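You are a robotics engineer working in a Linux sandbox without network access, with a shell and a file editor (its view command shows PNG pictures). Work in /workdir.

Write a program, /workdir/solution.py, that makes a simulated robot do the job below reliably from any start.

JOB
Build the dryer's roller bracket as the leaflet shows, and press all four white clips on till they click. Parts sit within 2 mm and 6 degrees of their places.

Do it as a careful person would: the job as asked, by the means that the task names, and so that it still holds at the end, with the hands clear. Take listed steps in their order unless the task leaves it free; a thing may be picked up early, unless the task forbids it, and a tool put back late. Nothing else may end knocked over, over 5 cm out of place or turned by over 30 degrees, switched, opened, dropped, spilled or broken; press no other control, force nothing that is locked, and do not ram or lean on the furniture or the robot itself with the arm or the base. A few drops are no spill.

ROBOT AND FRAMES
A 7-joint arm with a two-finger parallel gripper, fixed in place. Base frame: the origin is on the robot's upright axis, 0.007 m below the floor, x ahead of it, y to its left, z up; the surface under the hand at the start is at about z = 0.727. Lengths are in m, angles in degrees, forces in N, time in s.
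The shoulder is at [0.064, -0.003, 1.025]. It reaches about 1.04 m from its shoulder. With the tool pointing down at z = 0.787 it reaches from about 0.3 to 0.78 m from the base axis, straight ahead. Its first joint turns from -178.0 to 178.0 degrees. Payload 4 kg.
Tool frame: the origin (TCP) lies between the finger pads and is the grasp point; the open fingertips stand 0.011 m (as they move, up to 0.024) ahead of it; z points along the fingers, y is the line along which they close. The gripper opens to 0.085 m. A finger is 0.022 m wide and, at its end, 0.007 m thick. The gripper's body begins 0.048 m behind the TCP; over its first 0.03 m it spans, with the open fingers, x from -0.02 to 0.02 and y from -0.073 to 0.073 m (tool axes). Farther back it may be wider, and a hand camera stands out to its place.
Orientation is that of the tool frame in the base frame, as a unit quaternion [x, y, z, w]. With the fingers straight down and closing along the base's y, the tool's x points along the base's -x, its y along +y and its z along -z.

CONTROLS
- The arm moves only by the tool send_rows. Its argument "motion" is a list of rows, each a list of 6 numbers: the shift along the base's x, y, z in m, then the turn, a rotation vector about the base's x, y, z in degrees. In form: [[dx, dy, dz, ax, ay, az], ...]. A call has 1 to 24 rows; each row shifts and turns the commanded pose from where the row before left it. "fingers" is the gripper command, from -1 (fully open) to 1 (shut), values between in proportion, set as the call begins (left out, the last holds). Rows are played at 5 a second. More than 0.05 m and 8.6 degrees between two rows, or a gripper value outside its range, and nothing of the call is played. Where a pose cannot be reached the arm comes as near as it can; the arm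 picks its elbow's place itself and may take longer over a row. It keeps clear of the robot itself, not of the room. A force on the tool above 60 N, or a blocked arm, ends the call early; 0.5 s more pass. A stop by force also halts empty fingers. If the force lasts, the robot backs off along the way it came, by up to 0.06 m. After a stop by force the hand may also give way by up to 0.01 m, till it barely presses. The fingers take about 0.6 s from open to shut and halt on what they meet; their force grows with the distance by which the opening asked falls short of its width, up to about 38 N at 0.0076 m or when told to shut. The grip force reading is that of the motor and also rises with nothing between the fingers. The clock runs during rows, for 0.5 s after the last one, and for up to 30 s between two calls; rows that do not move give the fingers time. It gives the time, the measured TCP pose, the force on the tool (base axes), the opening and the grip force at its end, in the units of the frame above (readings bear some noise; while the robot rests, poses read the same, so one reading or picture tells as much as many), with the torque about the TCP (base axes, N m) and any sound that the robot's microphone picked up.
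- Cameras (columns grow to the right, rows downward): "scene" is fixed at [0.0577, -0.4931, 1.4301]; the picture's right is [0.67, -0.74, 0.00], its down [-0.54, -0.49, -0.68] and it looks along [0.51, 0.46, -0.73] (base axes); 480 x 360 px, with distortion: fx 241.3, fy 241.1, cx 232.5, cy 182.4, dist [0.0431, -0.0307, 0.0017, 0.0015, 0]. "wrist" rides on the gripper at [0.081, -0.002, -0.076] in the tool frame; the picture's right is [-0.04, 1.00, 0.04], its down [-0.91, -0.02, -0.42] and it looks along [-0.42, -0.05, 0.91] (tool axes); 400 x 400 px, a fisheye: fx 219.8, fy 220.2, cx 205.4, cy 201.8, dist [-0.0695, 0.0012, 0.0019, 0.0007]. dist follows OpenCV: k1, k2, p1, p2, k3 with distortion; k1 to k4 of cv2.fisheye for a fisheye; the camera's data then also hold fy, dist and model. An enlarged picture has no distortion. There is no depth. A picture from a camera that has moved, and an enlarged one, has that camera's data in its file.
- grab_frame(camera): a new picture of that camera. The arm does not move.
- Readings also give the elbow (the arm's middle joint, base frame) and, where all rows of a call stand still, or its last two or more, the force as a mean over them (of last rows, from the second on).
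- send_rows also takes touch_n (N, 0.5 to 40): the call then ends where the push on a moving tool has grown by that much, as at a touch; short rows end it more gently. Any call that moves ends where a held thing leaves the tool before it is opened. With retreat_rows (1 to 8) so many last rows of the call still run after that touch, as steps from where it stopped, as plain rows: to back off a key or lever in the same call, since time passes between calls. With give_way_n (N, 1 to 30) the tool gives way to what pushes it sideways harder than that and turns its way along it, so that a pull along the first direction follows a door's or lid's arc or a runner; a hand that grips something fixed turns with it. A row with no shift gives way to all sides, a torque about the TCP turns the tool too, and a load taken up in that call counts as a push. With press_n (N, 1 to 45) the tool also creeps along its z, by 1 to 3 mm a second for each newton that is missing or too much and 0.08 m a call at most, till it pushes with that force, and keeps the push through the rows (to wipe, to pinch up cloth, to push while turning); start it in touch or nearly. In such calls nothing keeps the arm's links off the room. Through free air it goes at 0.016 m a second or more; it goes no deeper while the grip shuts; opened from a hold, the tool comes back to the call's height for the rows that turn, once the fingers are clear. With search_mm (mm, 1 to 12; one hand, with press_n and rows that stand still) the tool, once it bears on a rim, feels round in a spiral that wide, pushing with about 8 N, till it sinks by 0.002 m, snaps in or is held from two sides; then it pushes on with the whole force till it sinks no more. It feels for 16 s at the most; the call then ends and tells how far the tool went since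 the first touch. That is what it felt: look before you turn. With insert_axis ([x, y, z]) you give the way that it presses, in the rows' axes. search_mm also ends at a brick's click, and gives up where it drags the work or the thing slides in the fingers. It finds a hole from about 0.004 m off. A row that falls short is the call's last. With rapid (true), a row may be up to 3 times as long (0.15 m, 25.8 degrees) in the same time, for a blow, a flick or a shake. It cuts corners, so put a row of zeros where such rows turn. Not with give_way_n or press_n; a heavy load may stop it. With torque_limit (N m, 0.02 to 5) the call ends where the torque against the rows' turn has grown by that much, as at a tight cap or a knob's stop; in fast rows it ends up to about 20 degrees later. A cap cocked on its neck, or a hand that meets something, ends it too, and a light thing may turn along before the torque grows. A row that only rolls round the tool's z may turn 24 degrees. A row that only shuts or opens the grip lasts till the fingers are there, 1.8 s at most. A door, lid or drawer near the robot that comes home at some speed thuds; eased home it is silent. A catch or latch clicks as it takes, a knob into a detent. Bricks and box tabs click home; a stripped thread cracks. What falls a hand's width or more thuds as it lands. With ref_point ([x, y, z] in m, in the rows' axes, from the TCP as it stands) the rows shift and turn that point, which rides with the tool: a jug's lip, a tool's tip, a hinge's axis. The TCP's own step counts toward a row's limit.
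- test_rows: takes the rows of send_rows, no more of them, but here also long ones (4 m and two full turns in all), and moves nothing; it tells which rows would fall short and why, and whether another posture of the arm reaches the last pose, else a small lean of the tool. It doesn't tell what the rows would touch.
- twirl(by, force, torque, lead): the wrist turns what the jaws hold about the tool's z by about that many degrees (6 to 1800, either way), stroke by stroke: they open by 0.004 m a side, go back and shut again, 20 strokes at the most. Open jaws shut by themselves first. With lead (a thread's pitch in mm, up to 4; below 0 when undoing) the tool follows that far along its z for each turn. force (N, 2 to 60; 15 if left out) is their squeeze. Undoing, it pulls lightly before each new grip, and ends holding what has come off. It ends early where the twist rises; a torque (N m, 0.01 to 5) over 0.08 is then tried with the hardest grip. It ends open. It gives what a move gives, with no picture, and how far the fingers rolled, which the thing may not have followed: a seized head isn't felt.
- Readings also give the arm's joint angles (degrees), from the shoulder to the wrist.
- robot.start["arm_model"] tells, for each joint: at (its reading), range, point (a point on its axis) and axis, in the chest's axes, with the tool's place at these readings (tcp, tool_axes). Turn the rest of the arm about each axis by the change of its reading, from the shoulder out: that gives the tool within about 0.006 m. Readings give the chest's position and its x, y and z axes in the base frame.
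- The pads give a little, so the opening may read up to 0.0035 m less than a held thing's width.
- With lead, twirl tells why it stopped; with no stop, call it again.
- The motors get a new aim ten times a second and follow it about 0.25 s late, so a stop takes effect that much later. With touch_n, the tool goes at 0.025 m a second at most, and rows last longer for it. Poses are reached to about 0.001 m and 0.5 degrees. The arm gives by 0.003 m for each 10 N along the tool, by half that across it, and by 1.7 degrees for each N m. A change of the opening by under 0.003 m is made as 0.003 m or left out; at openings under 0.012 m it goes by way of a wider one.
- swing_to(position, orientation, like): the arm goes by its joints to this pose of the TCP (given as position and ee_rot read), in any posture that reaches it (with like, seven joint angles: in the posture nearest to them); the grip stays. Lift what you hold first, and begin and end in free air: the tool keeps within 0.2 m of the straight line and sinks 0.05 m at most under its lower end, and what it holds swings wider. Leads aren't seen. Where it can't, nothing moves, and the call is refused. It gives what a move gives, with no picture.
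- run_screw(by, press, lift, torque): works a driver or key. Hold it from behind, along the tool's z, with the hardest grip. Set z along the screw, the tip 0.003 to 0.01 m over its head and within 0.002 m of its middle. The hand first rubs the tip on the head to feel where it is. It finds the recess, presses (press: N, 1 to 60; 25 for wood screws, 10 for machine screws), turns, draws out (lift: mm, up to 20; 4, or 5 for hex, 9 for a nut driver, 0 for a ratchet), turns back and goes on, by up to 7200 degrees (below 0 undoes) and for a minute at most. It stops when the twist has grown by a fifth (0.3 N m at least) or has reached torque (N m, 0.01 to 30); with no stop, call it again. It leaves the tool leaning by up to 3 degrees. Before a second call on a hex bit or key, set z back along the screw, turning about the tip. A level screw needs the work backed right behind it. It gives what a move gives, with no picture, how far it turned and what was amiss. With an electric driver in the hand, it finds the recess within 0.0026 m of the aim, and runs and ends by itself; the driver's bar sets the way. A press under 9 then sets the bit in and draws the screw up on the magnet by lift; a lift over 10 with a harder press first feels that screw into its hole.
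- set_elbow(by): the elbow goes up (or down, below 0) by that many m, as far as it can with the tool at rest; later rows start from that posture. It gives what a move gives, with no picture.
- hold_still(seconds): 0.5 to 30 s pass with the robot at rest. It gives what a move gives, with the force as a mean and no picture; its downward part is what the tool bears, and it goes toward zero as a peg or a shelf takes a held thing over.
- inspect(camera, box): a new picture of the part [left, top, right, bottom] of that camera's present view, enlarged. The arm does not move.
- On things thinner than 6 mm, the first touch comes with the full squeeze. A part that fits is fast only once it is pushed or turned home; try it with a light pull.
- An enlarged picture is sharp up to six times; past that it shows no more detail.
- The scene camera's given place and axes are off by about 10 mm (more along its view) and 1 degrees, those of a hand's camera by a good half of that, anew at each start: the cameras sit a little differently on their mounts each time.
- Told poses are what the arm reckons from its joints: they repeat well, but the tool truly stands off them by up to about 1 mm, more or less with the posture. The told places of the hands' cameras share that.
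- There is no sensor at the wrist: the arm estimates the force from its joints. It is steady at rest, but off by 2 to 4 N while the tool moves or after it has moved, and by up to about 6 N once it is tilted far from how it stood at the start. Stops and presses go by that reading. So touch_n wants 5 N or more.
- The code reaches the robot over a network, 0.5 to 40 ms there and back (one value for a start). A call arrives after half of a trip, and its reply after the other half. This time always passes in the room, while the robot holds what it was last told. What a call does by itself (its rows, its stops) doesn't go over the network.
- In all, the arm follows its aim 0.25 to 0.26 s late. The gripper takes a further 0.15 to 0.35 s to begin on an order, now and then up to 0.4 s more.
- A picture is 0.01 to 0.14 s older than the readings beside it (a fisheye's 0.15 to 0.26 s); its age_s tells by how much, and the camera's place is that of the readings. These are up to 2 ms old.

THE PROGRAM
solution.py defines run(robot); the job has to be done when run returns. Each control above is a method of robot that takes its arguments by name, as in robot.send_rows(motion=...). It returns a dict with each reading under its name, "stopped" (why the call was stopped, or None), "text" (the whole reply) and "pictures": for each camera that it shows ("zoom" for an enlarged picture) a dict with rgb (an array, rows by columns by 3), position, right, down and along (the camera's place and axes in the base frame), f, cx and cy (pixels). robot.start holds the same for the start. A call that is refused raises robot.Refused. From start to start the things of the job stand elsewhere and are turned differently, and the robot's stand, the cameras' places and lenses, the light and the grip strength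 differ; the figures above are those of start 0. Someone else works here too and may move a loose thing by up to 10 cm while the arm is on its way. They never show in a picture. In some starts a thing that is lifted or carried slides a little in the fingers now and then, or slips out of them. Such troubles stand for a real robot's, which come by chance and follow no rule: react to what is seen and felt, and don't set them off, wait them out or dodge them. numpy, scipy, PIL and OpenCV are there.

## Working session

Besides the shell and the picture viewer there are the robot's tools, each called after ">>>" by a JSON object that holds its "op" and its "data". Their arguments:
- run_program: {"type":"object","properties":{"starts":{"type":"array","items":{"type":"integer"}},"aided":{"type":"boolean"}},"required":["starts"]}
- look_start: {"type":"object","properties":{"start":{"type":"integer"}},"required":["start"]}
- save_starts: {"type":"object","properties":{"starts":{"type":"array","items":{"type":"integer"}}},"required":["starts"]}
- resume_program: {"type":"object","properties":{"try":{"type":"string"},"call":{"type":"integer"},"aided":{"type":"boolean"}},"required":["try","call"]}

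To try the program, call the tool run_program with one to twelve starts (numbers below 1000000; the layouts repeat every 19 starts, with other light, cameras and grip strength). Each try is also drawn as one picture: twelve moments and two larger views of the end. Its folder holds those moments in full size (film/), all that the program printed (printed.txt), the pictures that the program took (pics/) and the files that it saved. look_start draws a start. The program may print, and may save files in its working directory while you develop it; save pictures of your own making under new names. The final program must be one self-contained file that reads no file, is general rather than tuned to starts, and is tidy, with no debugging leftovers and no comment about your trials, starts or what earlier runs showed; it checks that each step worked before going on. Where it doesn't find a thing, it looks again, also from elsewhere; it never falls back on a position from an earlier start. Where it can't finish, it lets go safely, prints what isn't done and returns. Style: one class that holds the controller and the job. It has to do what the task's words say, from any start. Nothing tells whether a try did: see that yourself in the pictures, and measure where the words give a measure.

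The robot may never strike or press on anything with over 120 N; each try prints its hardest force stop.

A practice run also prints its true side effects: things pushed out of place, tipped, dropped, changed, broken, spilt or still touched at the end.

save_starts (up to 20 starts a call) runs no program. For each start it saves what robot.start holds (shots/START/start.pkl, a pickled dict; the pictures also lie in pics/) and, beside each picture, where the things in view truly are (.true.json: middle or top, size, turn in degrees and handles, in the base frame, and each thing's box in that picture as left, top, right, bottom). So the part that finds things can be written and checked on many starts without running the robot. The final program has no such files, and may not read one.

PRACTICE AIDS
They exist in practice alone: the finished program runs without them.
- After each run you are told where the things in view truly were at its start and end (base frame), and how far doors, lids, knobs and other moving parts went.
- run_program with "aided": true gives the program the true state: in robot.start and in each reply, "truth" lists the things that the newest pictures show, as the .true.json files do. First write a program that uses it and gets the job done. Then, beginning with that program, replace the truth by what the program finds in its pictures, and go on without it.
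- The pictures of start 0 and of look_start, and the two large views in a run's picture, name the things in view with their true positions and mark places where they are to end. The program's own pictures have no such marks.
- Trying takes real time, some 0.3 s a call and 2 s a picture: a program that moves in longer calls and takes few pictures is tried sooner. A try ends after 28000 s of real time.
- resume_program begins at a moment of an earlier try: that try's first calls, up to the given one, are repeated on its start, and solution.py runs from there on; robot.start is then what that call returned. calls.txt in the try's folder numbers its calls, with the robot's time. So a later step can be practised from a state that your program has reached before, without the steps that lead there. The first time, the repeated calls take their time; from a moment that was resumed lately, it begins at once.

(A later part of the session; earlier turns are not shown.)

```bash
cd /workdir && cat src/g_find.py src/i_place.py
```

```text
    # ------------------------------------------------------------ finding

    def ground(self, points):
        """The height of the table, the mat, the plate, the mounted arm or a mounted wheel under some points."""
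        heights = -MAT_THICKNESS * (depth_in(self.mat, points) < -MAT_RIM)
        places = local(self.bracket, points)[..., :2] / self.scale
        heights = np.where(np.all(np.abs(places) < BRACKET_HALF, axis=-1), PLATE_HEIGHT, heights)
        for kind, post, height in self.done:
            offsets = places - (POSTS[post].x, POSTS[post].y)
            if kind == "arm":
                heights = np.where(over_arm(offsets), POSTS["stud"].foot, heights)
            elif kind in ("roller", "pulley"):
                heights = np.where(norm(offsets) < PARTS[kind].radius, height + PARTS[kind].height, heights)
        return self.level + heights * self.scale

    def scenery(self, points):
        """How high the tub beside the mat and the leaflet behind it stand over some points."""
        x, y, _ = np.moveaxis(local(self.mat.pose, points), -1, 0)
        tub = 60.0 * ((x > self.mat.length / 2 + 26) & (y > -self.mat.width / 2 - 20))
        return np.maximum(tub, (x > 70) * np.clip(1.7 * (y - self.mat.width / 2 - 10), 0, 280))

    def middle(self, kind, pose):
        return carry(pose, PARTS[kind].height / 2 * self.scale * UP)

    def points_of(self, part):
        return carry(part.pose, self.kit[part.kind].points)

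    def seat(self, post, height):
        """The pose at a height on a post."""
        return self.bracket @ pose_at(np.array([POSTS[post].x, POSTS[post].y, height]) * self.scale)

    def mounted(self):
        """Shapes and poses of what is on the bracket."""
        return [(self.kit[kind], self.seat(post, height)) for kind, post, height in self.done]

    def identify(self, view, kind, point, radius, floors=(), sharp_views=(), last_seen=()):
        """The part of this kind that a view shows within `radius` of a point, or None.

        It may lie as it was last seen, on the ground, on its peg, or at one of the heights in `floors`.
        """
        shape, best, most = self.kit[kind], None, 0.0
        floors = [*floors, self.ground(point) + PARTS[kind].peg * self.scale,
                  *self.ground(point + ring(PARTS[kind].radius, 0, 8))]
        floors = [z for index, z in enumerate(floors) if all(abs(z - other) > 3 for other in floors[:index])]
        level, tilted = ([shifted(stance, (*point[:2], z)) for z in floors[:1 if sharp_views else None]
                          for stance in stances(kind, self.scale, tipped)] for tipped in (False, True))
        for poses, tipped in ((level, False), (last_seen, False), (tilted, True)):
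            if not poses or (best and best.score > SURE):
                continue
            matches = search_shape(view, shape, poses, radius, 2.0 if radius > 100 else 0.7)
            if tipped:
                matches = distinct(match for match in matches if has_colour(view, kind, shape, match.pose, self.scale))
            for match in matches[:None if tipped else 6]:
                fit = fit_part(sharp_views or [view], kind, shape, match.pose)
                evidence = (fit.score - FOUND) * sum(len(edges.points) for edges in fit.edges) ** 0.8
                if evidence > most * (1 + 0.15 * tipped) and fit.weakest > 0.3 \
                        and has_colour(view, kind, shape, fit.pose, self.scale):
                    best, most = make_part(kind, fit.pose, fit.score), evidence
                    best.weakest = fit.weakest  # DEBUG
        return best

    def level_places(self, view, kind, floors):
        """The places where a view may show a level part at one of some heights above the mat, the likeliest first."""
        tops = self.level + (np.array(floors) + PARTS[kind].height) * self.scale
        peaks = [peak for top in tops for peak in likely_places(view, kind, self.kit[kind], top)]
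        return [point for _, point in sorted(peaks, key=lambda peak: -peak[0])]

    def stray_places(self, view, kind):
        """The places where a view may show a part that lies in any way."""
        size = PARTS[kind]
        height = self.level + size.radius
        peaks = likely_places(view, kind, self.kit[kind], height, tipped=True)
        if kind == "clip":
            peaks += white_spots(view, height)
        floors = size.peg, -MAT_THICKNESS, POSTS["pivot"].shoulder, POSTS["stud"].shoulder
        return self.level_places(view, kind, floors) + [point for _, point in peaks + lumps(view, size.radius, height)]

    def spot(self, view, kind):
        """The parts of a kind that lie on their pegs, the mat or the table in a view from above."""
        margin = 0.7 * PARTS[kind].radius
        found = [self.identify(view, kind, point, 12)
                 for point in spaced(self.level_places(view, kind, (PARTS[kind].peg, -MAT_THICKNESS)))
                 if shows(view, point, margin) and not self.scenery(point)]
        return [part for part in found if part and shows(view, self.middle(kind, part.pose), margin)]

    def covers(self, kind, pose, part):
        """Whether a part's middle lies inside a thing, so that it can only be a detail of that."""
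        offset = local(pose, self.middle(part.kind, part.pose))[:2] / self.scale
        if kind == "arm":
            return over_arm(offset) and part.kind in ("arm", "bushing")
        return norm(offset) < (PARTS[kind].radius if kind == part.kind and not PARTS[kind].peg else 11)

    def is_mounted(self, part):
        return any(self.covers(kind, self.seat(post, height), part) for kind, post, height in self.done)

    def is_loose(self, part):
        return any(other is part for other in self.loose)

    def is_new(self, part):
        return not (self.is_mounted(part) or any(self.covers(other.kind, other.pose, part) for other in self.loose))

    def remember(self, parts):
        """Adds those parts to the loose ones that are neither known nor mounted."""
        for part in sorted(filter(None, parts), key=lambda part: (part.kind != "arm", -part.score)):
            if self.is_new(part):
                self.loose.append(part)

    def look_down(self, point):
        """A view of the table around a point, from as nearly above it as the arm can get."""
        bearing = self.bearing(point)
        below = point + max(330 - norm((point - self.shoulder)[:2]), 0) * direction(bearing)
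        goals = [self.above(below, 330, bearing, lean) for lean in (10, 25, 40)]
        goal = next((goal for goal in goals if self.slack(goal) > 20), self.within_reach(goals[-1]))
        self.travel(goal, opening=None if self.holding() else FULL_OPENING)
        return self.close_view(point, 140)

    def views_of(self, places):
        return [self.look_down(carry(self.mat.pose, (x, y, 0))) for x, y in places]

    def measure_mat(self, plan):
        """Takes the mat's place and size from a plan that covers it."""
        blueness = excess(plan.rgb, 2, 0)
        blue = blueness > 0.5 * np.median(blueness[depth_in(self.mat, plan.points) > 0])
        mat = max(blobs(plan, ndimage.binary_opening(blue, iterations=2)), key=lambda blob: blob.area)
        self.trace("mat", mat.length, mat.width, "scale", self.scale * 330, mat.length / MAT_LENGTH * 330)  # DEBUG
        if abs(mat.length / MAT_LENGTH - self.scale) < 0.015:
            mat.pose = mat.pose @ pose_at(yaw=180 * (mat.pose[:3, 1] @ self.mat.pose[:3, 1] < 0))
            self.mat, self.scale = mat, mat.length / MAT_LENGTH
            self.kit = make_kit(self.scale)

    def map_fixtures(self, plan, middle, radius):
        """Notes anew what stands on the mat round a point, other than the parts that lie free."""
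        raised = (excess(plan.rgb, 2, 0) < 0) & (depth_in(self.mat, plan.points) > 3) & plan.valid
        points = plan.points[::3, ::3][ndimage.binary_opening(raised, iterations=2)[::3, ::3]] + 12 * UP
        for part in filter(self.lies_free, self.loose):
            edges = self.points_of(part)
            away = norm((points[:, None] - edges)[..., :2]).min(axis=1)
            points = points[away > 4 + 0.4 * (edges[:, 2].max() - self.level)]
        self.fixtures = np.vstack([self.fixtures[norm((self.fixtures - middle)[:, :2]) > radius],
                                   points[norm((points - middle)[:, :2]) <= radius]])

    def find_bracket(self, views):
        whole = mosaic(views, self.mat.pose[:3, 3] + 19 * self.scale * UP, 520, 1.5)
        poses = [pose_at(self.mat.pose[:3, 3], yaw) for yaw in range(180)]
        fits = [fit_shape(views, self.kit["bracket"], match.pose @ pose_at(yaw=flip), (3, 3, 0.5, 0, 0, 2))
                for match in search_shape(whole, self.kit["bracket"], poses, 380, 2.0)[:3] for flip in (0, 180)]
        best = max(fits, key=score_of)
        self.trace("bracket", best.pose[:3, 3], heading(best.pose[:3, 0]), np.array([f.score for f in fits]))  # DEBUG
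        if best.score < FAINT:
            raise RuntimeError("the bracket was not found")
        self.bracket = best.pose

    def survey(self, places):
        """Looks the table over and finds the bracket and the loose parts anew."""
        views = self.views_of(places)
        plan = make_plan(mosaic(views, self.mat.pose[:3, 3], 520, 1.5), self.mat.pose, 440, 1.0)
        self.measure_mat(plan)
        self.find_bracket(views)
        start = carry(self.mat.pose, (0, 10 - self.mat.width / 2, 11 * self.scale))
        arm = self.identify(mosaic(views, start, 560, 1.5), "arm", start, 440, sharp_views=views)
        self.loose = []
        self.remember([arm] + [part for view in views for kind in PARTS if kind != "arm"
                               for part in self.spot(view, kind)])
        self.map_fixtures(plan, self.mat.pose[:3, 3], np.inf)
        self.trace("loose", *[f"{p.kind[0]}{p.score * 100:.0f}" for p in self.loose])  # DEBUG

    def examine(self, part, yaw, floors=()):
        """Looks straight down on a part from close; returns the view, or None if the part has gone."""
        size, point = PARTS[part.kind], self.middle(part.kind, part.pose)
        hand = min((self.raised(self.above(point, 3.2 * size.radius, turn, lean))
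                    for lean in range(-20, 41, 10) for turn in (yaw, self.bearing(point))),
                   key=lambda hand: self.strain(hand) + abs(wrap(heading(hand[:3, 0]) - yaw)) / 10)
        self.travel(self.within_reach(hand))
        view = self.close_view(point, size.radius + 22)
        seen = self.identify(view, part.kind, point, 20, [part.pose[2, 3], *floors], last_seen=[part.pose])
        self.mark(part.kind, seen, "examine")  # DEBUG
        if seen is None:
            return None
        part.pose, part.score = seen.pose, seen.score
        return view

    def post_views(self, point, hand, radius, forward=35, aside=55):
        """Views of a point on a post from the left and from the right, with the hand turned like `hand`."""
        views = []
        for side in (-aside, aside):
            eye = carry(pose_at(point, heading(hand[:3, 0])), (forward, side, 0))
            self.travel(self.within_reach(self.raised(shifted(hand, eye - (hand @ self.camera @ self.mount)[:3, 3]))))
            views.append(self.close_view(point, radius))
            views[-1].screens += self.mounted()
        return views

    def locate(self, views, kind, pose):
        """Measures a part that two views show near a pose."""
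        shape = self.kit[kind]
        pose = max((fit_part(views, kind, shape, shifted(pose, lift * UP)) for lift in (0, -3, 3, -7, 7)),
                   key=score_of).pose
        if tilt_of(pose) < (1.5 if kind == "arm" else 5):
            pose = pose_at(pose[:3, 3], heading(pose[:3, 0]))
        return triangulate(views, shape, [pose, pose], PARTS[kind].height / 2 * self.scale * UP)

    def measure_post(self, name, hand):
        """Looks at a post from two sides and moves the bracket's pose onto it; tells whether it was seen."""
        shape, point = self.kit[name], self.seat(name, POSTS[name].shoulder)[:3, 3]
        for forward, aside in ((35, 55), (5, 60)):
            views = self.post_views(point, hand, 20, forward, aside)
            poses = [search_shape(view, shape, [self.bracket], 8, 0.25)[0].pose for view in views]
            fit = triangulate(views, shape, poses, local(self.bracket, point + 4 * UP))
            self.mark(name, fit, "post", self.bracket, 2)  # DEBUG
            if fit.score > FAINT and fit.miss < 1.2 and abs(fit.pose[2, 3] - self.level) < 3:
                self.bracket = fit.pose
                return True
        return False

    # ------------------------------------------------------------ mounting

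    def measure_posts(self, step, hand):
        """Moves the bracket's pose onto the posts that a part goes on; tells whether they were seen."""
        feet = []
        for post in posts_of(step):
            if not self.measure_post(post, hand):
                return False
            feet.append(self.seat(post, 0))
        if len(feet) == 2:
            pin, pivot = feet
            self.bracket = pose_at(pivot[:3, 3], heading((pin - pivot)[:3, 3])) @ np.linalg.inv(pivot) @ self.bracket
        return True

    def feel_in(self, start, depth):
        """Sinks by `depth` while circling, so that a bore slips over its post; tells whether it did."""
        for radius, sunk in ((1.0, 0.0), (2.0, 0.8)):
            path = [radius * (0.2 + 0.8 * share) * direction(1260 * share) - depth * max(share, sunk) * UP
                    for share in np.linspace(0, 1, 21)]
            if not self.move(*(shifted(start, shift) for shift in path + [-depth * UP]), rest=2):
                break
            self.trace("feel", radius, (self.hand - self.aim)[:3, 3], self.reading["ft_force"])  # DEBUG
            if (self.hand - start)[2, 3] + depth < 1.4:
                return True
        return False

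    def lower(self, step, turn):
        """Lowers the held part from above its post to its seat; tells whether it slipped over the post."""
        def hand_at(height):
            return self.seat(step.post, height) @ turn @ self.held.grip

        end = step.height + max(0.3, 0.4 - finger_corners(self.held.grip, self.opening)[:, 2].min())
        begin = max(entry_of(step), end) + 1
        self.move(hand_at(top_of(step) + 5), pace=12)
        if not (self.settle(hand_at(begin), 0.5, touch_n=8) and self.feel_in(hand_at(begin), min(begin - end, 4.5))):
            return False
        for _ in range(3):
            way = np.r_[(self.hand - self.aim)[:2, 3], (hand_at(end) - self.aim)[2, 3]]
            arrived = self.move(shifted(self.aim, way), pace=5, rest=2, touch_n=10)
            self.trace("lowered", arrived, (self.hand - hand_at(end))[:3, 3], self.reading["ft_force"])  # DEBUG
            if arrived or (self.hand - hand_at(end))[2, 3] < 3 or not self.holding():
                break
        return True

    def put_on(self, step):
        """Brings the held part onto its post; tells whether it got there."""
        for _ in range(4):
            if not self.holding() or self.seat_strain(step, self.held.grip) >= REGRIP_COST:
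                break
            turn = self.best_turn(step, self.held.grip)
            if not self.measure_posts(step, self.seat(step.post, step.height) @ turn @ self.held.grip):
                self.find_bracket(self.views_of(NEAR_SURVEY))
                continue
            self.travel(self.seat(step.post, top_of(step) + 14) @ turn @ self.held.grip)
            if not (self.holding() and self.measure_grip()):
                break
            if self.seat_strain(step, self.held.grip) < REGRIP_COST and self.lower(step, turn):
                return True
            self.withdraw()
        return False

    def seated(self, step, least_score):
        """The pose of the step's part if two views show it in its place, else None."""
        size, seat = PARTS[step.kind], self.seat(step.post, step.height)
        for post in posts_of(step):
            point = self.seat(post, step.height + min(size.height, 10))[:3, 3]
            views = self.post_views(point, self.aim, min(size.radius, 29) + 8)
            for view in views:
                view.screens.append((self.kit[post], self.bracket))
            turns = [seat @ pose_at(yaw=yaw) for yaw in (range(-60, 60, 6) if step.kind == "clip" else [0])]
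            fit = self.locate(views, step.kind, search_shape(views[0], self.kit[step.kind], turns, 2, 0.3)[0].pose)
            self.mark(step.kind, fit, "seated", seat, 2)  # DEBUG
            self.trace("turned", turn_between(seat, fit.pose))  # DEBUG
            rise, turn = (fit.pose - seat)[2, 3], turn_between(seat, fit.pose)
            placed = apart(fit.pose, seat) < 3 and -2.8 < rise < (4.2 if step.kind == "clip" else 1.8)
            if fit.score < least_score or not placed or abs(turn[2]) > 4 or norm(turn) > 9:
                return None
        return fit.pose

    def hanging(self, step):
        """The step's part if it is on its post in any way, else None."""
        seat = self.seat(step.post, step.height)
        part = make_part(step.kind, seat, 0.0)
        top = self.seat(step.post, top_of(step))[2, 3]
        seen = self.examine(part, self.bearing(seat[:3, 3]), np.arange(seat[2, 3], top + 3, 4))
        self.mark(step.kind, part if seen else None, "HUNG", seat)  # DEBUG
        return part if seen and self.promise(part) > (FOUND if tilt_of(part.pose) < 50 else SURE) else None

    def finish_step(self, step, felt_on, clicks):
        """Checks a part that was let go at its post, and presses it home if it is a clip.

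        Returns whether that completes the step and, if not, the part if it has to come off again.
        A part that was felt to go on counts as seated unless it is seen to lie otherwise.
        """
        pose = self.seated(step, FAINT if felt_on else CLEAR)
        if pose is None:
            stuck = self.hanging(step)
            if stuck or not felt_on:
                return False, stuck
            pose = self.seat(step.post, step.height)
        if step.kind != "clip" or self.snap_clip(step, pose, clicks):
            return True, None
        stuck = make_part(step.kind, pose, FOUND)
        stuck.upside_down = True  # a clip clicks only with its right face up
        return False, stuck

    def mount_part(self, step):
        """Gets a part onto its seat, and fetches it back from wherever else it ends up."""
        stuck, clicks = None, self.clicks
        self.misses, self.unseen = [], []
        for _ in range(MOST_ATTEMPTS):
            self.trace("=====", tuple(step))  # DEBUG
            part, stuck = stuck or self.choose(step.kind), None
            taken, felt_on = self.take(part, step), False
            if taken:
                on_post = self.put_on(step)
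                if not on_post and self.holding():
                    self.set_down()
                part.pose = self.held.hand @ np.linalg.inv(self.held.grip)
                felt_on = on_post and self.holding() and (part.pose - self.seat(step.post, step.height))[2, 3] < 4.5
                self.trace("felt", felt_on, (part.pose - self.seat(step.post, step.height))[2, 3])  # DEBUG
                self.let_go()
            else:
                self.misses.append(part)
            if apart(part.pose, self.seat(step.post, step.height)) < 30:
                complete, stuck = self.finish_step(step, felt_on, clicks)
                if complete:
                    return
            if taken and not stuck:
                self.look_for(step.kind, part.pose[:3, 3], step.kind == "clip" and tilt_of(part.pose) > 100)
        raise RuntimeError(f"the {step.kind} would not go on")

    def press_clip(self, pose):
        """Presses on a clip's hub, a fingertip on each side of the post, till it clicks."""
        hub, clicks = carry(pose, PARTS["clip"].height * self.scale * UP), self.clicks
        start = min((hand_pose(hub + 2 * UP, self.bearing(hub), lean, (-FINGER_HALF_WIDTH * bool(lean), 0, fingertip(11)))
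                     for lean in (0, 8, 14, 20, 26)), key=self.strain)
        self.travel(shifted(start, 10 * UP), opening=11)
        self.settle(start, 0.5)
        for _ in range(16):
            force = np.array(self.reading["ft_force"])
            astray = self.reading["stopped"] or apart(self.hand, start) > 4 or (start - self.hand)[2, 3] > 8
            if self.clicks > clicks or force[2] > CLIP_FORCE or astray:
                break
            self.send([np.r_[force[:2] / 6 * (force[2] > 5), -3, 0, 0, 0], STILL, STILL])
            self.trace("press", (self.hand - start)[:3, 3], self.reading["ft_force"], self.reading.get("heard"))  # DEBUG
        self.move(start, pace=6)
        self.send([STILL] * 2, opening=20)
        self.withdraw()

    def snap_clip(self, step, pose, clicks):
        """Presses a seated clip home; tells whether the count of clicks has grown."""
        for _ in range(2):
            if self.clicks == clicks and pose is not None:
                self.press_clip(pose)
                pose = self.seated(step, FAINT)
        if self.clicks > clicks and pose is None:
            print(f"The clip on the {step.post} has clicked, but was not seen square on its seat.")
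        return self.clicks > clicks

    def assemble(self):
        for step in STEPS[len(self.done):]:
            self.mount_part(step)
            self.done.append(step)
            self.checkpoint()  # DEBUG

    def build(self):
        washers = self.find_mat()
        if not any(self.calibrate(washer) for washer in sorted(washers, key=lambda point: abs(norm((point - self.shoulder)[:2]) - 540))):
            raise RuntimeError("the camera could not be calibrated")
        if (self.mat.pose[:3, 3] - self.shoulder) @ self.mat.pose[:3, 1] < 0:
            self.mat.pose = self.mat.pose @ pose_at(yaw=180)
        self.survey(NEAR_SURVEY)
        self.checkpoint()  # DEBUG
        self.assemble()

    def finish(self):
        """Puts down what the hand still holds, and takes the hand well clear."""
        self.withdraw()
        if self.holding():
            self.set_down()
            self.let_go()
        self.stand_clear()


def run(robot):
    builder = BracketBuilder(robot)
    for stage in (builder.build, builder.finish):
        try:
            stage()
        except (RuntimeError, robot.Refused) as trouble:
            print(f"Stopped: {trouble}.")
    for kind, post, _ in STEPS[len(builder.done):]:
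        print(f"Not done: the {kind} at the {post}.")
```

```bash
cd /workdir && cat src/h_pick.py
```

```text
    # ------------------------------------------------------------ choosing a grip

    def strain(self, hand):
        """A cost for how hard a pose is on the arm."""
        slack, (twist, bend, roll) = self.slack(hand), np.abs(self.wrist_angles(hand))
        elbow = max(SLACK_RANGE[0] - slack, slack - SLACK_RANGE[1], 0) / 8
        wrist = max((twist - 100) / 8, (15 - bend) / 4, (roll - 140) / 5, 0)
        return elbow ** 4 + wrist ** 2 + (roll / 70) ** 2 + ((180 - tilt_of(hand)) / 12) ** 2

    def obstacles(self, point, but=None):
        """Points on the tops of what stands around a point."""
        steps = np.arange(-180, 181, 4.0)
        grid = point + np.dstack(np.meshgrid(steps, steps)).reshape(-1, 2) @ self.mat.pose[:3, :2].T
        grid[:, 2] = self.ground(grid) + self.scenery(grid)
        things = [(self.kit[part.kind], part.pose) for part in self.loose if part is not but]
        things += self.mounted() + [(self.kit["bracket"], self.bracket)]
        points = np.vstack([grid, self.fixtures] + [carry(pose, shape.points) for shape, pose in things])
        return points[norm((points - point)[:, :2]) < 180]

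    @staticmethod
    def crowding(hand, width, gap, obstacles):
        """A cost for how near the hand and its camera come to some points."""
        points = local(hand, obstacles)
        boxes = np.vstack([hand_boxes(width, gap), [CAMERA_BOX]])
        aside = np.maximum(boxes[:, None, 0, :2] - points[:, :2], points[:, :2] - boxes[:, None, 1, :2]).max(axis=2)
        room = np.maximum(aside, 3 * (points[:, 2] - boxes[:, None, 1, 2])).min(axis=1, initial=99)
        return float(np.sum(np.clip(5 - room, 0, None) ** 2))

    def hover(self, goal, lift, width, gap=0.0):
        """Goes to `lift` above a pose, or as much higher as keeps the hand off what stands there."""
        obstacles = self.obstacles(goal[:3, 3])
        while lift < TRAVEL_HEIGHT and self.crowding(shifted(goal, lift * UP), width, gap, obstacles) > 8:
            lift += 3
        self.travel(shifted(goal, lift * UP), opening=None if self.holding() else width + 2 * gap)

    def grip_on(self, part, step, yaw, lean, slide=0.0):
        """The tool's pose, in the part's frame, that takes the part `slide` off the middle of the pads."""
        size, tip = PARTS[part.kind], fingertip(width_at(part.kind, yaw) * self.scale)
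        knobs, waist = by_knobs(part.kind, yaw), size.height / 2 * self.scale * UP
        point = (7.05 if knobs else 3.6 * (part.kind == "clip")) * self.scale * direction(90 - 2 * yaw)
        if knobs and tilt_of(part.pose) > 8:
            return hand_pose(point + waist, yaw, lean, (slide, 0, tip - 2.2))
        if lean > MOST_LEAN and tilt_of(part.pose) > 30:
            return hand_pose(waist, yaw, lean, (slide, 0, tip - size.width / 4))
        bite = max(size.bite, step.height + 1.7 - entry_of(step))
        if tilt_of(part.pose) < 8:
            bite = max(bite, min(self.ground(part.pose[:3, 3]) - part.pose[2, 3], 0) - 0.8)
        back = 10.0 if lean >= NIP_LEAN and part.kind == "washer" else np.clip(np.clip(lean / 4, -5, 5) + slide, -7, 7)
        if size.period and not knobs:
            back = 0.0
        point += (bite + (FINGER_HALF_WIDTH - abs(back)) * abs(direction(lean)[1])) * UP
        if lean > MOST_LEAN and part.kind != "washer":
            point += 10 * direction(yaw) + UP
        return hand_pose(point, yaw, lean, (-back, 0, tip))

    def weakness(self, kind, grip):
        """A cost for a grip in which the arm would droop, or that would only nip a thin part."""
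        if kind == "arm":
            return 6 * grip[1, 1] ** 2
        edge = grip[2, 3] + (fingertip(PARTS[kind].width * self.scale) + grip[:2, 2] @ grip[:2, 3]) / grip[2, 2]
        return 3 * max(edge + 2 - PARTS[kind].height / 2, 0) ** 2

    def best_turn(self, step, grip):
        """The turn on its seat, of those that the part's symmetry allows, that is easiest with this grip."""
        seat = self.seat(step.post, step.height)
        turns = [pose_at(yaw=yaw) for yaw in range(0, 360, PARTS[step.kind].period or 15)]
        return min(turns, key=lambda turn: self.strain(seat @ turn @ grip))

    def seat_strain(self, step, grip):
        """How hard it is to mount a part with this grip; at most as hard as to take it anew."""
        if 180 - tilt_of(grip) > MOST_LEAN:
            return REGRIP_COST
        return min(self.strain(self.seat(step.post, step.height) @ self.best_turn(step, grip) @ grip), REGRIP_COST)

    def leans_for(self, part):
        """The angles between the fingers and a part's axis at which it may be taken."""
        far = self.slack(hand_pose(part.pose[:3, 3], self.bearing(part.pose[:3, 3]), 26)) < SLACK_RANGE[0]
        steep = [35, 45, 60, 75, 90] if tilt_of(part.pose) > 30 else [35, 45, 55] * int(far)
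        if tilt_of(part.pose) < 8 and self.lies_free(part):
            if part.upside_down:
                return [LEAN_RANGE[1]]
            if part.kind == "washer":
                return [NIP_LEAN] + steep
        return [-20, -10, 0, 5, 10, 15, 20, 26] + steep

    def plan_grip(self, part, step):
        """The grip, and the gap beside each finger, that keep clearest and reach both part and seat."""
        obstacles, foot = self.obstacles(part.pose[:3, 3], part), self.points_of(part)[:, 2].min()
        if tilt_of(part.pose) < 8:
            obstacles = obstacles[obstacles[:, 2] > part.pose[2, 3] + (3 if self.lies_free(part) else 8)]
        obstacles[obstacles[:, 2] < foot + 2, 2] -= 1.5  # the fingertips may graze what the part rests on
        options = []
        for yaw, lean in product(range(0, 360, 30 if part.kind == "clip" else 15), self.leans_for(part)):
            grip = self.grip_on(part, step, yaw, lean)
            strain = (self.strain(part.pose @ grip) + self.seat_strain(step, grip)
                      + self.weakness(part.kind, grip) + 5 * by_knobs(part.kind, yaw))
            options += [(strain, risk + abs(slide) / 2, gap, yaw, lean, slide)
                        for gap, risk in ((8, 0), (5, 1.5), (3, 5)) for slide in (0, -8, 8)]
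        best = SimpleNamespace(cost=np.inf)
        for strain, risk, gap, yaw, lean, slide in sorted(options):
            if strain + risk < best.cost:
                grip, width = self.grip_on(part, step, yaw, lean, slide), width_at(part.kind, yaw) * self.scale
                crowding = risk + self.crowding(part.pose @ grip, width, gap, obstacles)
                if strain + crowding < best.cost:
                    best = SimpleNamespace(cost=strain + crowding, crowding=crowding, grip=grip, width=width, gap=gap)
        return best

    # ------------------------------------------------------------ picking

    def settle(self, goal, tolerance, **options):
        """Comes down onto a pose, and does so again while friction leaves the tool beside it."""
        arrived = self.move(goal, pace=12, rest=2, **options)
        for _ in range(3):
            if not arrived or (apart(goal, self.hand) < tolerance and abs((goal - self.hand)[2, 3]) < 0.8):
                break
            if (self.hand - goal)[2, 3] > 1.6:
                return False
            self.trim_aim()
            arrived = self.move(shifted(goal, 3 * UP + 1.5 * (goal - self.hand)[:3, 3]), goal, pace=6, rest=2)
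        return arrived

    def approach(self, part, step):
        """Measures a part from above and from over its grip; returns the grip's plan, or None if it is not there."""
        size = PARTS[part.kind]
        from_above = self.examine(part, heading((part.pose @ self.plan_grip(part, step).grip)[:3, 0]))
        if from_above is None:
            return None
        for _ in range(2):
            plan, expected = self.plan_grip(part, step), part.pose
            self.hover(part.pose @ plan.grip, size.height + 22, plan.width, plan.gap)
            from_grip = self.close_view(self.middle(part.kind, part.pose), min(size.radius + 8, 55))
            from_grip.screens += self.mounted() * self.is_loose(part)
            fit = self.locate([from_above, from_grip], part.kind, part.pose)
            self.mark(part.kind, fit, "hover", part.pose, 2)  # DEBUG
            if fit.score < FAINT or fit.miss > 1.5:
                return None
            part.pose = fit.pose
            if plan.crowding < 6 or norm((part.pose - expected)[:3, 3]) < 1.5:
                break
        return None if self.is_loose(part) and self.is_mounted(part) else plan

    def take(self, part, step):
        """Picks a part up; tells whether the fingers got hold of it."""
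        plan = self.approach(part, step)
        if plan is None:
            self.forget(part)
            self.unseen.append(part)
            if part.score > SURE:
                self.look_for(part.kind, part.pose[:3, 3], part.upside_down)
            return False
        hemmed_in = self.lies_free(part) and plan.crowding > (40, 6, 50)[self.count_at(part, self.misses) % 3]
        if hemmed_in or overturned(part) or (on_edge(part) and part.kind == "washer"):
            self.shove(part)
            return False
        goal = part.pose @ plan.grip
        self.trace("plan", plan.cost, plan.crowding, "gap", plan.gap, "lean", 180 - tilt_of(plan.grip), "slack", self.slack(goal))  # DEBUG
        clear = self.move(shifted(goal, (PARTS[part.kind].height + 6) * UP), touch_n=10)
        unloaded = self.reading["ft_force"][2]
        if not (clear and self.settle(goal, 0.8, touch_n=8)):
            self.withdraw()
            return False
        return self.close_on(part, plan, unloaded)

    def close_on(self, part, plan, unloaded):
        """Shuts the fingers on a part and lifts it; lets go of anything else."""
        self.send([STILL] * 4, opening=max(plan.width - 10, 0))
        grip, start = np.linalg.inv(part.pose) @ self.hand, shifted(self.aim, (self.hand - self.aim)[2, 3] * UP)
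        grip = shifted(grip, grip[:3, 1] * (grip[:3, 1] @ (plan.grip - grip)[:3, 3]))
        self.trace("closed", self.opening - plan.width, self.reading["gripper_force"], (grip - plan.grip)[:3, 3], self.reading["ft_force"])  # DEBUG
        if part.upside_down:
            grip = pose_at(PARTS[part.kind].height * self.scale * UP, turn=(0, 180, 0)) @ grip
        self.held = SimpleNamespace(kind=part.kind, grip=grip, width=plan.width, hand=self.hand)
        if self.holding():
            self.move(shifted(start, 12 * UP), pace=5, rest=0)
            if (self.aim - self.hand)[2, 3] < 6 and unloaded - self.reading["ft_force"][2] < MOST_LOAD:
                self.forget(part)
                self.withdraw()
                return True
        self.move(start)
        self.let_go(plan.gap)
        return False

    def let_go(self, gap=5.0):
        width, self.held = self.held.width, None
        self.send([STILL] * 3, opening=width + 2 * gap)
        self.withdraw()

    def room_at(self, spot, but=None):
        """How far the ground round a spot is level and bare."""
        points = self.obstacles(spot, but)
        return norm((points - spot)[abs(points[:, 2] - self.ground(spot)) > 2, :2]).min(initial=60)

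    def set_down(self):
        """Lowers the held part onto a free spot of the mat.

        It is held as nearly upright as the hand allows; if it would not fall upright from
        there, it is laid upside down, with room to take it from the side.
        """
        kind, in_hand, options = self.held.kind, np.linalg.inv(self.held.grip), []
        hand = min((hand_pose((0, 0, 0), 0, lean, self.middle(kind, in_hand)) for lean in range(*LEAN_RANGE)),
                   key=lambda hand: min(tilt_of(hand @ in_hand), 270 - tilt_of(hand @ in_hand)))
        points = np.vstack([carry(hand @ in_hand, np.vstack([self.kit[kind].points, (0, 0, 0)])),
                            finger_corners(hand, self.opening)])
        hands = [shifted(hand, (1 - points[:, 2].min()) * UP)]
        if tilt_of(hand @ in_hand) > 135:
            hands.append(hand_pose(12 * UP, 0, LEAN_RANGE[1], (0, 0, 13)))
        for spot in carry(self.mat.pose, [(x, y, 0) for x in range(-330, 331, 30) for y in range(-105, 106, 30)]):
            obstacles, room = self.obstacles(spot), self.room_at(spot)
            obstacles = obstacles[obstacles[:, 2] > self.level + 2]
            for turn in range(-90, 91, 30):
                goals = [pose_at(spot, self.bearing(spot) + turn) @ hand for hand in hands]
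                cost = sum(self.strain(goal) + self.crowding(goal, self.opening, 5, obstacles) for goal in goals)
                options.append((cost + apart(goals[0], self.hand) / 100 - room, goals[0]))
        goal = min(options, key=lambda option: option[0])[1]
        self.trace("SETDOWN", goal[:3, 3], tilt_of(hand @ in_hand), min(o[0] for o in options))  # DEBUG
        self.hover(goal, 25, self.opening)
        self.move(goal, pace=6, touch_n=8)

    def lies_free(self, part):
        """Whether a part rests on the ground rather than on a peg or a post."""
        points = self.points_of(part)
        return self.is_loose(part) and (not PARTS[part.kind].peg or np.min(points[:, 2] - self.ground(points)) < 4)

    def strokes_for(self, part):
        """Where shut fingers may start, how far they then press down, and the stroke that moves a part.

        They bear on top of it or push it from behind; one on its edge or its back is pushed over.
        """
        points, steep = self.points_of(part), tilt_of(part.pose) > 55
        foot, top = (np.r_[points[:, :2].mean(axis=0), z] for z in (points[:, 2].min(), points[:, 2].max()))
        spread = np.vstack([(0, 0, 0), ring(min(0.9 * PARTS[part.kind].radius, 16), 0, 12)])
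        for way in np.outer((1, -1), direction(heading(part.pose[:3, 2]))) if steep else ring(1, 0, 18):
            if on_edge(part):
                yield [top - 6 * UP - 16 * way], 0, 25 * way
            elif overturned(part):
                yield [top - 8.5 * UP - 28 * way], 0, 55 * way
            else:
                lane = points[abs((points - foot) @ np.cross(UP, way)) < 14]
                behind = foot + 1.5 * UP + (np.min((lane - foot) @ way) - 13) * way
                yield behind + np.outer((0, -8, 8), np.cross(UP, way)), 0, 30 * way
                yield top - 3.5 * UP + spread, 5, 25 * way

    def plan_shove(self, part):
        """The stroke, with the hand's pose at its start, that keeps clearest and gains a part the most room.

        Strokes like those that left it where it was count against, as does bearing on a part that leans.
        """
        middle, points = self.middle(part.kind, part.pose), self.points_of(part)
        obstacles, options = self.obstacles(middle, part), []
        obstacles = obstacles[obstacles[:, 2] > points[:, 2].min() + 3]
        tried = [miss.shove for miss in self.misses if miss.shove and self.covers(miss.kind, miss.pose, part)]
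        for starts, press, stroke in self.strokes_for(part):
            run = min(free_run(np.vstack([points[::3], starts[0]]), unit(stroke), obstacles), norm(stroke))
            room = norm((obstacles - middle - run * unit(stroke))[:, :2]).min(initial=PARTS[part.kind].radius + 30)
            cost = 40 * bool(press and 20 < tilt_of(part.pose) < 55) - 2 * (room + run)
            cost += sum(40 if norm(old.stroke - stroke) < 15 else 20 for old in tried if old.press == press)
            options += [(cost + norm(start - starts[0]) / 5, start, press, stroke) for start in starts]
        best = SimpleNamespace(cost=np.inf)
        for (cost, start, press, stroke), turn, lean in product(sorted(options, key=lambda option: option[0]),
                                                                range(-90, 91, 20), (0, 20)):
            if cost < best.cost:
                hand = hand_pose(start, self.bearing(start) + turn, lean, (-lean / 2, 0, fingertip(0)))
                near = obstacles[obstacles[:, 2] > start[2] + press / 2]
                cost += (self.strain(hand) + self.crowding(hand, 0, 0, near)
                         + self.crowding(shifted(hand, stroke / 2), 0, 0, near) / 4)
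                if cost < best.cost:
                    best = SimpleNamespace(cost=cost, hand=hand, press=press, stroke=stroke)
        return best

    def shove(self, part):
        """Moves a part with shut fingers to where it can be taken, and finds it there."""
        plan = part.shove = self.plan_shove(part)
        self.trace("DRAG", part.kind, (plan.hand - part.pose)[:3, 3], plan.press, plan.stroke)  # DEBUG
        self.withdraw()
        self.send([STILL] * 3, opening=0)
        self.hover(plan.hand, 15, 0)
        self.move(plan.hand, pace=6, touch_n=8)
        if (self.hand - plan.hand)[2, 3] < 9:
            pressed = shifted(self.hand, -plan.press * UP)
            self.move(pressed, shifted(pressed, plan.stroke), pace=5, touch_n=14)
        self.withdraw()
        self.forget(part)
        self.look_for(part.kind, self.middle(part.kind, part.pose) + plan.stroke / 2, part.upside_down)

    def forget(self, part):
        self.loose = [other for other in self.loose if other is not part]

    def strays_in(self, view, kind, point):
        """The parts in the present view, from enlarged pictures of a point and of the likely places round it."""
        if kind == "arm":
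            return [self.identify(view, kind, point, 130)]
        radius, found = PARTS[kind].radius, []
        for place in spaced([np.r_[point[:2], self.ground(point)]] + self.stray_places(view, kind)):
            if self.is_new(make_part(kind, pose_at(place), 0.0)) and not self.scenery(place):
                part = self.identify(self.close_view(place, 2 * radius + 8), kind, place, max(radius, 15))
                self.mark(kind, part, "zoom") if part else None  # DEBUG
                found.append(part)
                if part and part.score > SURE and self.is_new(part):
                    break
        return found

    def look_for(self, kind, point, upside_down=False):
        """Looks for a part of a kind around the place where it has gone missing."""
        place, known = pose_at((*point[:2], self.level)), len(self.loose)
        view = self.look_down(place[:3, 3])
        self.remember(self.strays_in(view, kind, place[:3, 3]))
        self.map_fixtures(make_plan(view, place, 125, 1.0), place[:3, 3], 120)
        for part in self.loose[known:]:
            part.stray = True
            part.upside_down = upside_down and apart(part.pose, place) < 35
        self.mark(kind, self.loose[known] if self.loose[known:] else None, "found", None, 0)  # DEBUG
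        self.trace("candidates", *[p.score for p in self.loose[known:]])  # DEBUG

    def count_at(self, part, others):
        return sum(other.kind == part.kind and self.covers(other.kind, other.pose, part) for other in others)

    def promise(self, part):
        return part.score - 0.03 * self.count_at(part, self.misses) - 0.12 * self.count_at(part, self.unseen)

    def search(self, kind):
        """Looks ever harder and wider for a part, and pauses before each further look."""
        for places in (NEAR_SURVEY, NEAR_SURVEY + FAR_SURVEY):
            yield
            self.survey(places)
            for x, y in reversed(places):
                yield
                self.look_for(kind, carry(self.mat.pose, (x, y, 0)))
        yield

    def choose(self, kind):
        """The most promising loose part of a kind, strays first; searches the table if none is known."""
        for _ in self.search(kind):
            parts = [part for part in self.loose if part.kind == kind and self.promise(part) > FOUND]
            if parts:
                return max(parts, key=lambda part: (part.stray, self.promise(part)))
        raise RuntimeError(f"no loose {kind} was found")

    def measure_grip(self):
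        """Measures how the part sits in the fingers; tells whether it was seen there."""
        kind = self.held.kind
        shape, pose = self.kit[kind], self.hand @ np.linalg.inv(self.held.grip)
        if kind == "arm":
            views = [self.close_view(carry(pose, (x * self.scale, 0, 3)), 32) for x in (-64, 24)]
        else:
            views = [self.close_view(self.middle(kind, pose), PARTS[kind].radius + 10)]
        fit = fit_shape(views, shape, pose, freedom(kind, 0.5, 0.05, 3 * (kind == "arm")))
        self.mark(kind, fit, "held", pose, len(views))  # DEBUG
        swung = [pose_at(pose[:3, 3] + rise * UP, turn=angle * self.hand[:3, 1]) @ shifted(pose, -pose[:3, 3])
                 for rise in (0, -5) for angle in (0, -8, 8, -18, 18)]
        guesses = [pose] + [match.pose for match in search_shape(views[0], shape, swung, 10, 0.4)[:4]]
        slid = max((fit_shape(views, shape, guess, freedom(kind, 3, 3, 6)) for guess in guesses), key=score_of)
        self.mark(kind, slid, "free", pose, 0)  # DEBUG
        if slid.score > fit.score + 0.3 * (kind != "arm") * (1 - min(apart(fit.pose, pose), 1.1) ** 2):
            fit = slid
            self.mark(kind, fit, "SLID", pose, len(views))  # DEBUG
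        if fit.score > FAINT:
            self.held.grip = np.linalg.inv(fit.pose) @ self.hand
        return fit.score > FAINT
```

```bash
cd /workdir && awk -F'[][ ]' '$2>=467 && $2<=660' runs/042_start256/log.txt | grep -v -E "press|turned|free " | cut -c1-170
```

```text
[467 794s p133] seated clip 0.69 [0.43 0.13 1.11] miss 0.33
[467 794s p133] checkpoint 467
[467 794s p133] ===== ('clip', 'pivot', 36.9)
[469 798s p134] examine clip 0.65 [ 150.66 -623.33  739.46] tilt 1.02
[471 803s p135] hover clip 0.63 [-0.02 -0.03 -0.28] miss 0.22
[471 803s p135] plan 0.06 0.0 gap 8 lean 0.0 slack 104.02
[474 808s p135] closed -0.01 36.7 [-0.16  0.    0.27] [1.4, -2.2, 1.3]
[480 817s p137] post pivot 0.88 [0.82 0.21 0.68] miss 0.24
[482 819s p138] held clip 0.71 [-0.34 -0.32  0.  ] [0.  0.  0.7]
[486 828s p138] feel 1.0 [ 0.11 -0.68  1.14] [0.8, -0.6, 2.8]
[487 829s p138] lowered True [ 0.21 -0.68  4.49] [-0.2, 1.0, 7.4]
[487 829s p138] felt False 6.06
[493 837s p140] seated clip 0.23 [ 1.61 -3.1  -2.79] miss 0.04
[495 840s p141] examine clip 0.67 [ 491.59 -474.79  772.02] tilt 48.94
[495 840s p141] HUNG clip 0.67 [ 4.69 -2.24  5.49] [ 57.3  -9.1 108.8]
[495 840s p141] ===== ('clip', 'pivot', 36.9)
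[497 847s p142] examine clip 0.7 [ 491.58 -474.46  771.72] tilt 49.34
[499 853s p143] hover clip 0.7 [ 0.   -0.01  0.23] miss 0.05
[499 853s p143] plan 53.96 7.14 gap 8 lean 60.0 slack 96.07
[502 858s p143] closed -0.25 35.0 [-0.   -0.12 -0.08] [1.4, -0.4, 0.1]
[504 861s p143] SETDOWN [ 664.45 -389.06  754.15] 0.3 -29.68
[506 870s p143] felt False -32.96
[514 883s p145] zoom clip 0.72 [ 664.21 -396.15  736.18] tilt 0.26
[514 883s p145] found clip 0.72 [ 664.21 -396.15  736.18] tilt 0.26
[514 883s p145] candidates 0.72
[514 883s p145] ===== ('clip', 'pivot', 36.9)
[516 889s p146] examine clip 0.72 [ 664.18 -396.16  732.18] tilt 0.72
[518 893s p147] hover clip 0.72 [-0.05 -0.01  0.64] miss 0.01
[518 893s p147] plan 3.79 2.69 gap 8 lean 5.0 slack 38.29
[521 898s p147] closed -0.01 36.9 [-0.02 -0.03  0.38] [1.9, -0.7, 0.9]
[523 900s p147] felt False 55.19
[528 904s p150] zoom clip 0.68 [ 706.38 -405.83  732.38] tilt 1.41
[532 904s p154] zoom clip 0.48 [ 533.83 -421.82  786.67] tilt 1.16
[533 904s p155] zoom clip 0.51 [ 536.47 -421.17  791.86] tilt 1.73
[534 904s p156] zoom clip 0.46 [ 518.62 -387.04  759.14] tilt 65.17
[536 904s p158] zoom clip 0.51 [ 534.03 -421.77  786.96] tilt 0.83
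[544 904s p166] found clip 0.68 [ 706.38 -405.83  732.38] tilt 1.41
[544 904s p166] candidates 0.68 0.46
[544 904s p166] ===== ('clip', 'pivot', 36.9)
[546 964s p167] examine clip 0.73 [ 706.3  -405.87  732.7 ] tilt 0.18
[548 968s p168] hover clip 0.72 [ 0.01  0.04 -0.46] miss 0.08
[548 968s p168] plan 2.23 0.0 gap 8 lean 10.0 slack 24.45
[551 972s p168] closed -0.01 34.4 [-0.08 -0.14  1.27] [2.0, -0.3, 4.7]
[557 981s p170] post pivot 0.81 [-0.06 -0.18  0.57] miss 0.23
[559 983s p171] held clip 0.7 [-0.28 -0.19  0.  ] [-0.   0.  -1.6]
[563 992s p171] feel 1.0 [-0.32  0.27  0.13] [2.1, 1.1, 0.5]
[564 993s p171] lowered True [-0.42 -0.13  0.42] [3.2, -0.9, 1.4]
[564 993s p171] felt True 1.06
[570 1000s p173] seated clip 0.69 [0.08 0.16 0.38] miss 0.20
[591 1028s p175] seated clip 0.72 [0.28 0.33 0.06] miss 0.08
[612 1054s p177] seated clip 0.78 [ 0.58  0.16 -0.24] miss 0.33
[612 1054s p177] ===== ('clip', 'pivot', 36.9)
[614 1057s p178] examine clip 0.65 [ 490.4  -470.27  767.34] tilt 1.92
[616 1063s p179] hover clip 0.64 [ 0.07  0.01 -0.28] miss 0.15
[616 1063s p179] plan 0.48 0.35 gap 8 lean 0.0 slack 94.24
[619 1068s p179] closed -0.01 37.7 [-0.26 -0.    0.9 ] [4.2, 0.0, 4.3]
[621 1070s p179] SETDOWN [ 639.97 -375.04  756.61] 179.84 -22.33
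[623 1084s p179] felt False -28.35
[628 1090s p181] zoom clip 0.73 [ 642.29 -375.62  734.  ] tilt 1.47
[628 1090s p181] found clip 0.73 [ 642.29 -375.62  734.  ] tilt 1.47
[628 1090s p181] candidates 0.73
[628 1090s p181] ===== ('clip', 'pivot', 36.9)
[630 1096s p182] examine clip 0.72 [ 642.26 -375.81  732.49] tilt 0.72
[632 1100s p183] hover clip 0.72 [-0.02 -0.29 -2.34] miss 0.60
[632 1100s p183] plan 75.85 0.0 gap 8 lean 67.0 slack 116.26
[638 1110s p183] closed -0.31 40.2 [ 1.34 -0.    1.78] [0.6, 0.9, 7.0]
[640 1112s p183] SETDOWN [ 637.25 -336.4   756.75] 63.91 -39.0
[648 1135s p183] felt False -15.09
[656 1147s p185] zoom clip 0.72 [ 632.4  -345.96  734.21] tilt 1.12
[656 1147s p185] found clip 0.72 [ 632.4  -345.96  734.21] tilt 1.12
[656 1147s p185] candidates 0.72
[656 1147s p185] ===== ('clip', 'pivot', 36.9)
[658 1152s p186] examine clip 0.74 [ 632.52 -345.98  733.1 ] tilt 1.39
[660 1155s p187] hover clip 0.72 [-0.09 -0.07 -0.45] miss 0.07
[660 1155s p187] plan 0.44 0.0 gap 8 lean 0.0 slack 65.72
```

```bash
cd /workdir && awk -F'[][ ]' '$2>=122 && $2<=165' runs/042_start225/log.txt | grep -E "seated|turned|felt|HUNG" | cut -c1-170; echo; awk -F'[][ ]' '$2>=46 && $2<=80' runs/042_start23/log.txt | cut -c1-150; echo;  awk -F'[][ ]' '$2>=288 && $2<=320' runs/042_start243/log.txt | cut -c1-150; cat dbg.py
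```

```text
[122 235s p40] seated bushing 0.95 [-0.36  0.38  0.53] miss 0.14
[122 235s p40] turned [ 0.  0. -0.]
[147 284s p48] felt True 1.2
[156 296s p50] seated arm 0.9 [-0.63 -0.28 -0.23] miss 0.13
[156 296s p50] turned [ 0.   0.  -0.1]
[160 302s p52] seated arm 0.81 [-1.39 -0.8  -1.79] miss 0.04
[160 302s p52] turned [0.   0.   0.51]

[46 82s p19] mat 775.57 285.65 scale 324.88 323.44
[46 82s p19] bracket [691.02  19.73 726.1 ] -105.88 [0.48 0.65 0.37 0.57 0.4  0.41]
[46 82s p19] loose a78 p94 w88 r88 w88 r88 b83 w83 w82 w78 b76 c72 c71 c70 b69 c67 w49
[46 82s p19] checkpoint 46
[46 82s p19] ===== ('bushing', 'first shaft', 20.6)
[48 116s p20] examine bushing 0.98 [433.57 363.98 714.23] tilt 0.1
[50 119s p21] hover bushing 0.92 [-0.02  0.2   0.89] miss 0.42
[50 119s p21] plan 0.0 0.0 gap 8 lean 0.0 slack 213.17
[53 124s p21] closed -0.18 40.5 [-0.26 -0.26  0.21] [-0.2, 0.8, 1.6]
[55 126s p21] felt False 65.33
[59 130s p23] zoom bushing 0.93 [431.76 363.64 715.11] tilt 0.31
[59 130s p23] found bushing 0.93 [431.76 363.64 715.11] tilt 0.31
[59 130s p23] candidates 0.93
[59 130s p23] ===== ('bushing', 'first shaft', 20.6)
[61 134s p24] examine bushing 0.97 [431.31 363.87 714.64] tilt 0.15
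[63 137s p25] hover bushing 0.93 [ 0.03  0.05 -0.02] miss 0.10
[63 137s p25] plan 0.0 0.0 gap 8 lean 0.0 slack 214.84
[66 142s p25] closed -0.68 40.5 [-0.46 -0.46 -0.19] [-1.4, 0.6, 1.6]
[72 151s p27] post first shaft 0.79 [-0.61  0.22  0.04] miss 0.03
[74 154s p28] held bushing 0.82 [-0.25 -0.03 -0.  ] [0. 0. 0.]
[74 154s p28] free bushing 0.83 [-0.65 -0.13 -0.82] [-0.6 -2.6  0. ]
[80 167s p28] feel 1.0 [-0.31  0.46  0.19] [-1.1, 0.2, 0.6]

[288 506s p87] seated roller 0.9 [0.04 0.4  0.41] miss 0.08
[288 506s p87] turned [ 0.  0. -0.]
[288 506s p87] checkpoint 288
[288 506s p87] ===== ('pulley', 'stud', 38.6)
[290 510s p88] examine pulley 0.8 [439.46 -81.84 720.37] tilt 1.57
[292 513s p89] hover pulley 0.58 [0.51 0.16 1.93] miss 0.04
[292 513s p89] plan 0.02 0.0 gap 8 lean 0.0 slack 345.35
[295 518s p89] closed -0.48 39.3 [ 0.03 -0.01  0.52] [-0.5, -0.1, 0.3]
[302 526s p91] post stud 0.93 [ 0.46 -0.48  0.79] miss 0.04
[303 529s p91] felt False 49.24
[309 534s p94] zoom pulley 0.95 [528.73 -64.87 734.35] tilt 0.46
[309 534s p94] found pulley 0.95 [528.73 -64.87 734.35] tilt 0.46
[309 534s p94] candidates 0.95
[309 534s p94] ===== ('pulley', 'stud', 38.6)
[311 539s p95] examine pulley 0.94 [529.16 -64.73 734.14] tilt 1.74
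[313 542s p96] hover pulley 0.88 [ 0.51  0.05 -0.79] miss 0.12
[313 542s p96] plan 0.03 0.0 gap 8 lean 0.0 slack 259.31
[316 548s p96] closed -1.28 45.3 [ 0.34 -0.09  0.17] [0.5, -0.9, -0.2]
import pickle, sys, time
np.set_printoptions(precision=2, suppress=True, linewidth=220, legacy='1.25')
LOG = []; TXT = open('log.txt', 'w'); CALLS = [0]; TRUTH = [[]]
def _trace(self, *a):
    print(f"[{CALLS[0]} {self.reading['time']:.0f}s p{len(LOG)-1}]", *[round(x, 2) if isinstance(x, float) else x for x in a], file=TXT, flush=True)
BracketBuilder.trace = _trace
class Spy:
    def __init__(s, r): s.r = r; s.start = r.start; s.Refused = r.Refused; s.last = r.start; s.calls = open('moves.txt', 'w')
    def __getattr__(s, n):
        def f(**k):
            r = getattr(s.r, n)(**k); CALLS[0] += 1
            fr = sys._getframe(1); st = []
            while fr and len(st) < 5: st.append(fr.f_code.co_name); fr = fr.f_back
            if 'position' in r:
                s.last = r
                std = ('time','position','ee_rot','ft_force','wrist_torque','opening','gripper_force','joint','elbow','chest','mean force')
                print(CALLS[0], '<'.join(x for x in st if x not in ('send','move','run'))[:28], len(k.get('motion', [])), np.sum(k.get('motion', [[0]*6]), 0)[:3] * 1000, {a: b for a, b in k.items() if a not in ('motion','like','orientation','position')} or '', np.array(r['position']) * 1000, 'F', r['ft_force'], 'op', round(r['opening'] * 1000, 1), r['gripper_force'], np.round(r['joint angles']).astype(int), [l[:150] for l in r['text'].split('\n') if not l.startswith(std)] or '', file=s.calls, flush=True)
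            for c, p in r.get('pictures', {}).items():
                TRUTH[0] = r.get('truth') or []
                LOG.append(dict(tag=st[1], pic=p, reading={a: s.last[a] for a in ('position','ee_rot','opening')}, truth=r.get('truth'), call=CALLS[0], fits=[]))
            return r
        return f
def dump(**k): pickle.dump(dict(log=LOG, **k), open('log.pkl', 'wb'))
import copy, traceback
STATES = {}
def _mark(self, kind, fit, label, ref=None, n=1):
    if fit is None: return self.trace(label, kind, 'NONE')
    for e in LOG[len(LOG) - n:]: e['fits'] = [(kind, fit.pose, f"{label} {fit.score:.2f}")]
    if ref is None: self.trace(label, kind, fit.score, fit.pose[:3, 3], 'tilt', tilt_of(fit.pose))
    else:
        R = pose_at(yaw=heading(self.hand[:3, 0]))[:3, :3]
        self.trace(label, kind, fit.score, (fit.pose - ref)[:3, 3] @ R, f'miss {fit.miss:.2f}' if hasattr(fit, 'miss') else np.round(turn_between(ref, fit.pose) @ R, 1))
def _checkpoint(self):
    STATES[CALLS[0]] = copy.deepcopy({k: v for k, v in vars(self).items() if k not in ("robot", "reading", "hand", "kit", "done", "take")} | dict(done=len(self.done))); self.trace('checkpoint', CALLS[0])
BracketBuilder.mark = _mark; BracketBuilder.checkpoint = _checkpoint
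def run(robot):
    b = BracketBuilder(Spy(robot))
    try: b.build(); print('built', round(b.reading['time']))
    except Exception as e: print(len(b.done), repr(e)); print(traceback.format_exc(), file=TXT, flush=True)
    try: b.finish()
    except Exception as e: print('finish', repr(e)); print(traceback.format_exc(), file=TXT, flush=True)
    finally: dump(mount=b.mount, mat=b.mat, scale=b.scale, bracket=b.bracket, truth=robot.start.get('truth'), states=STATES)
```

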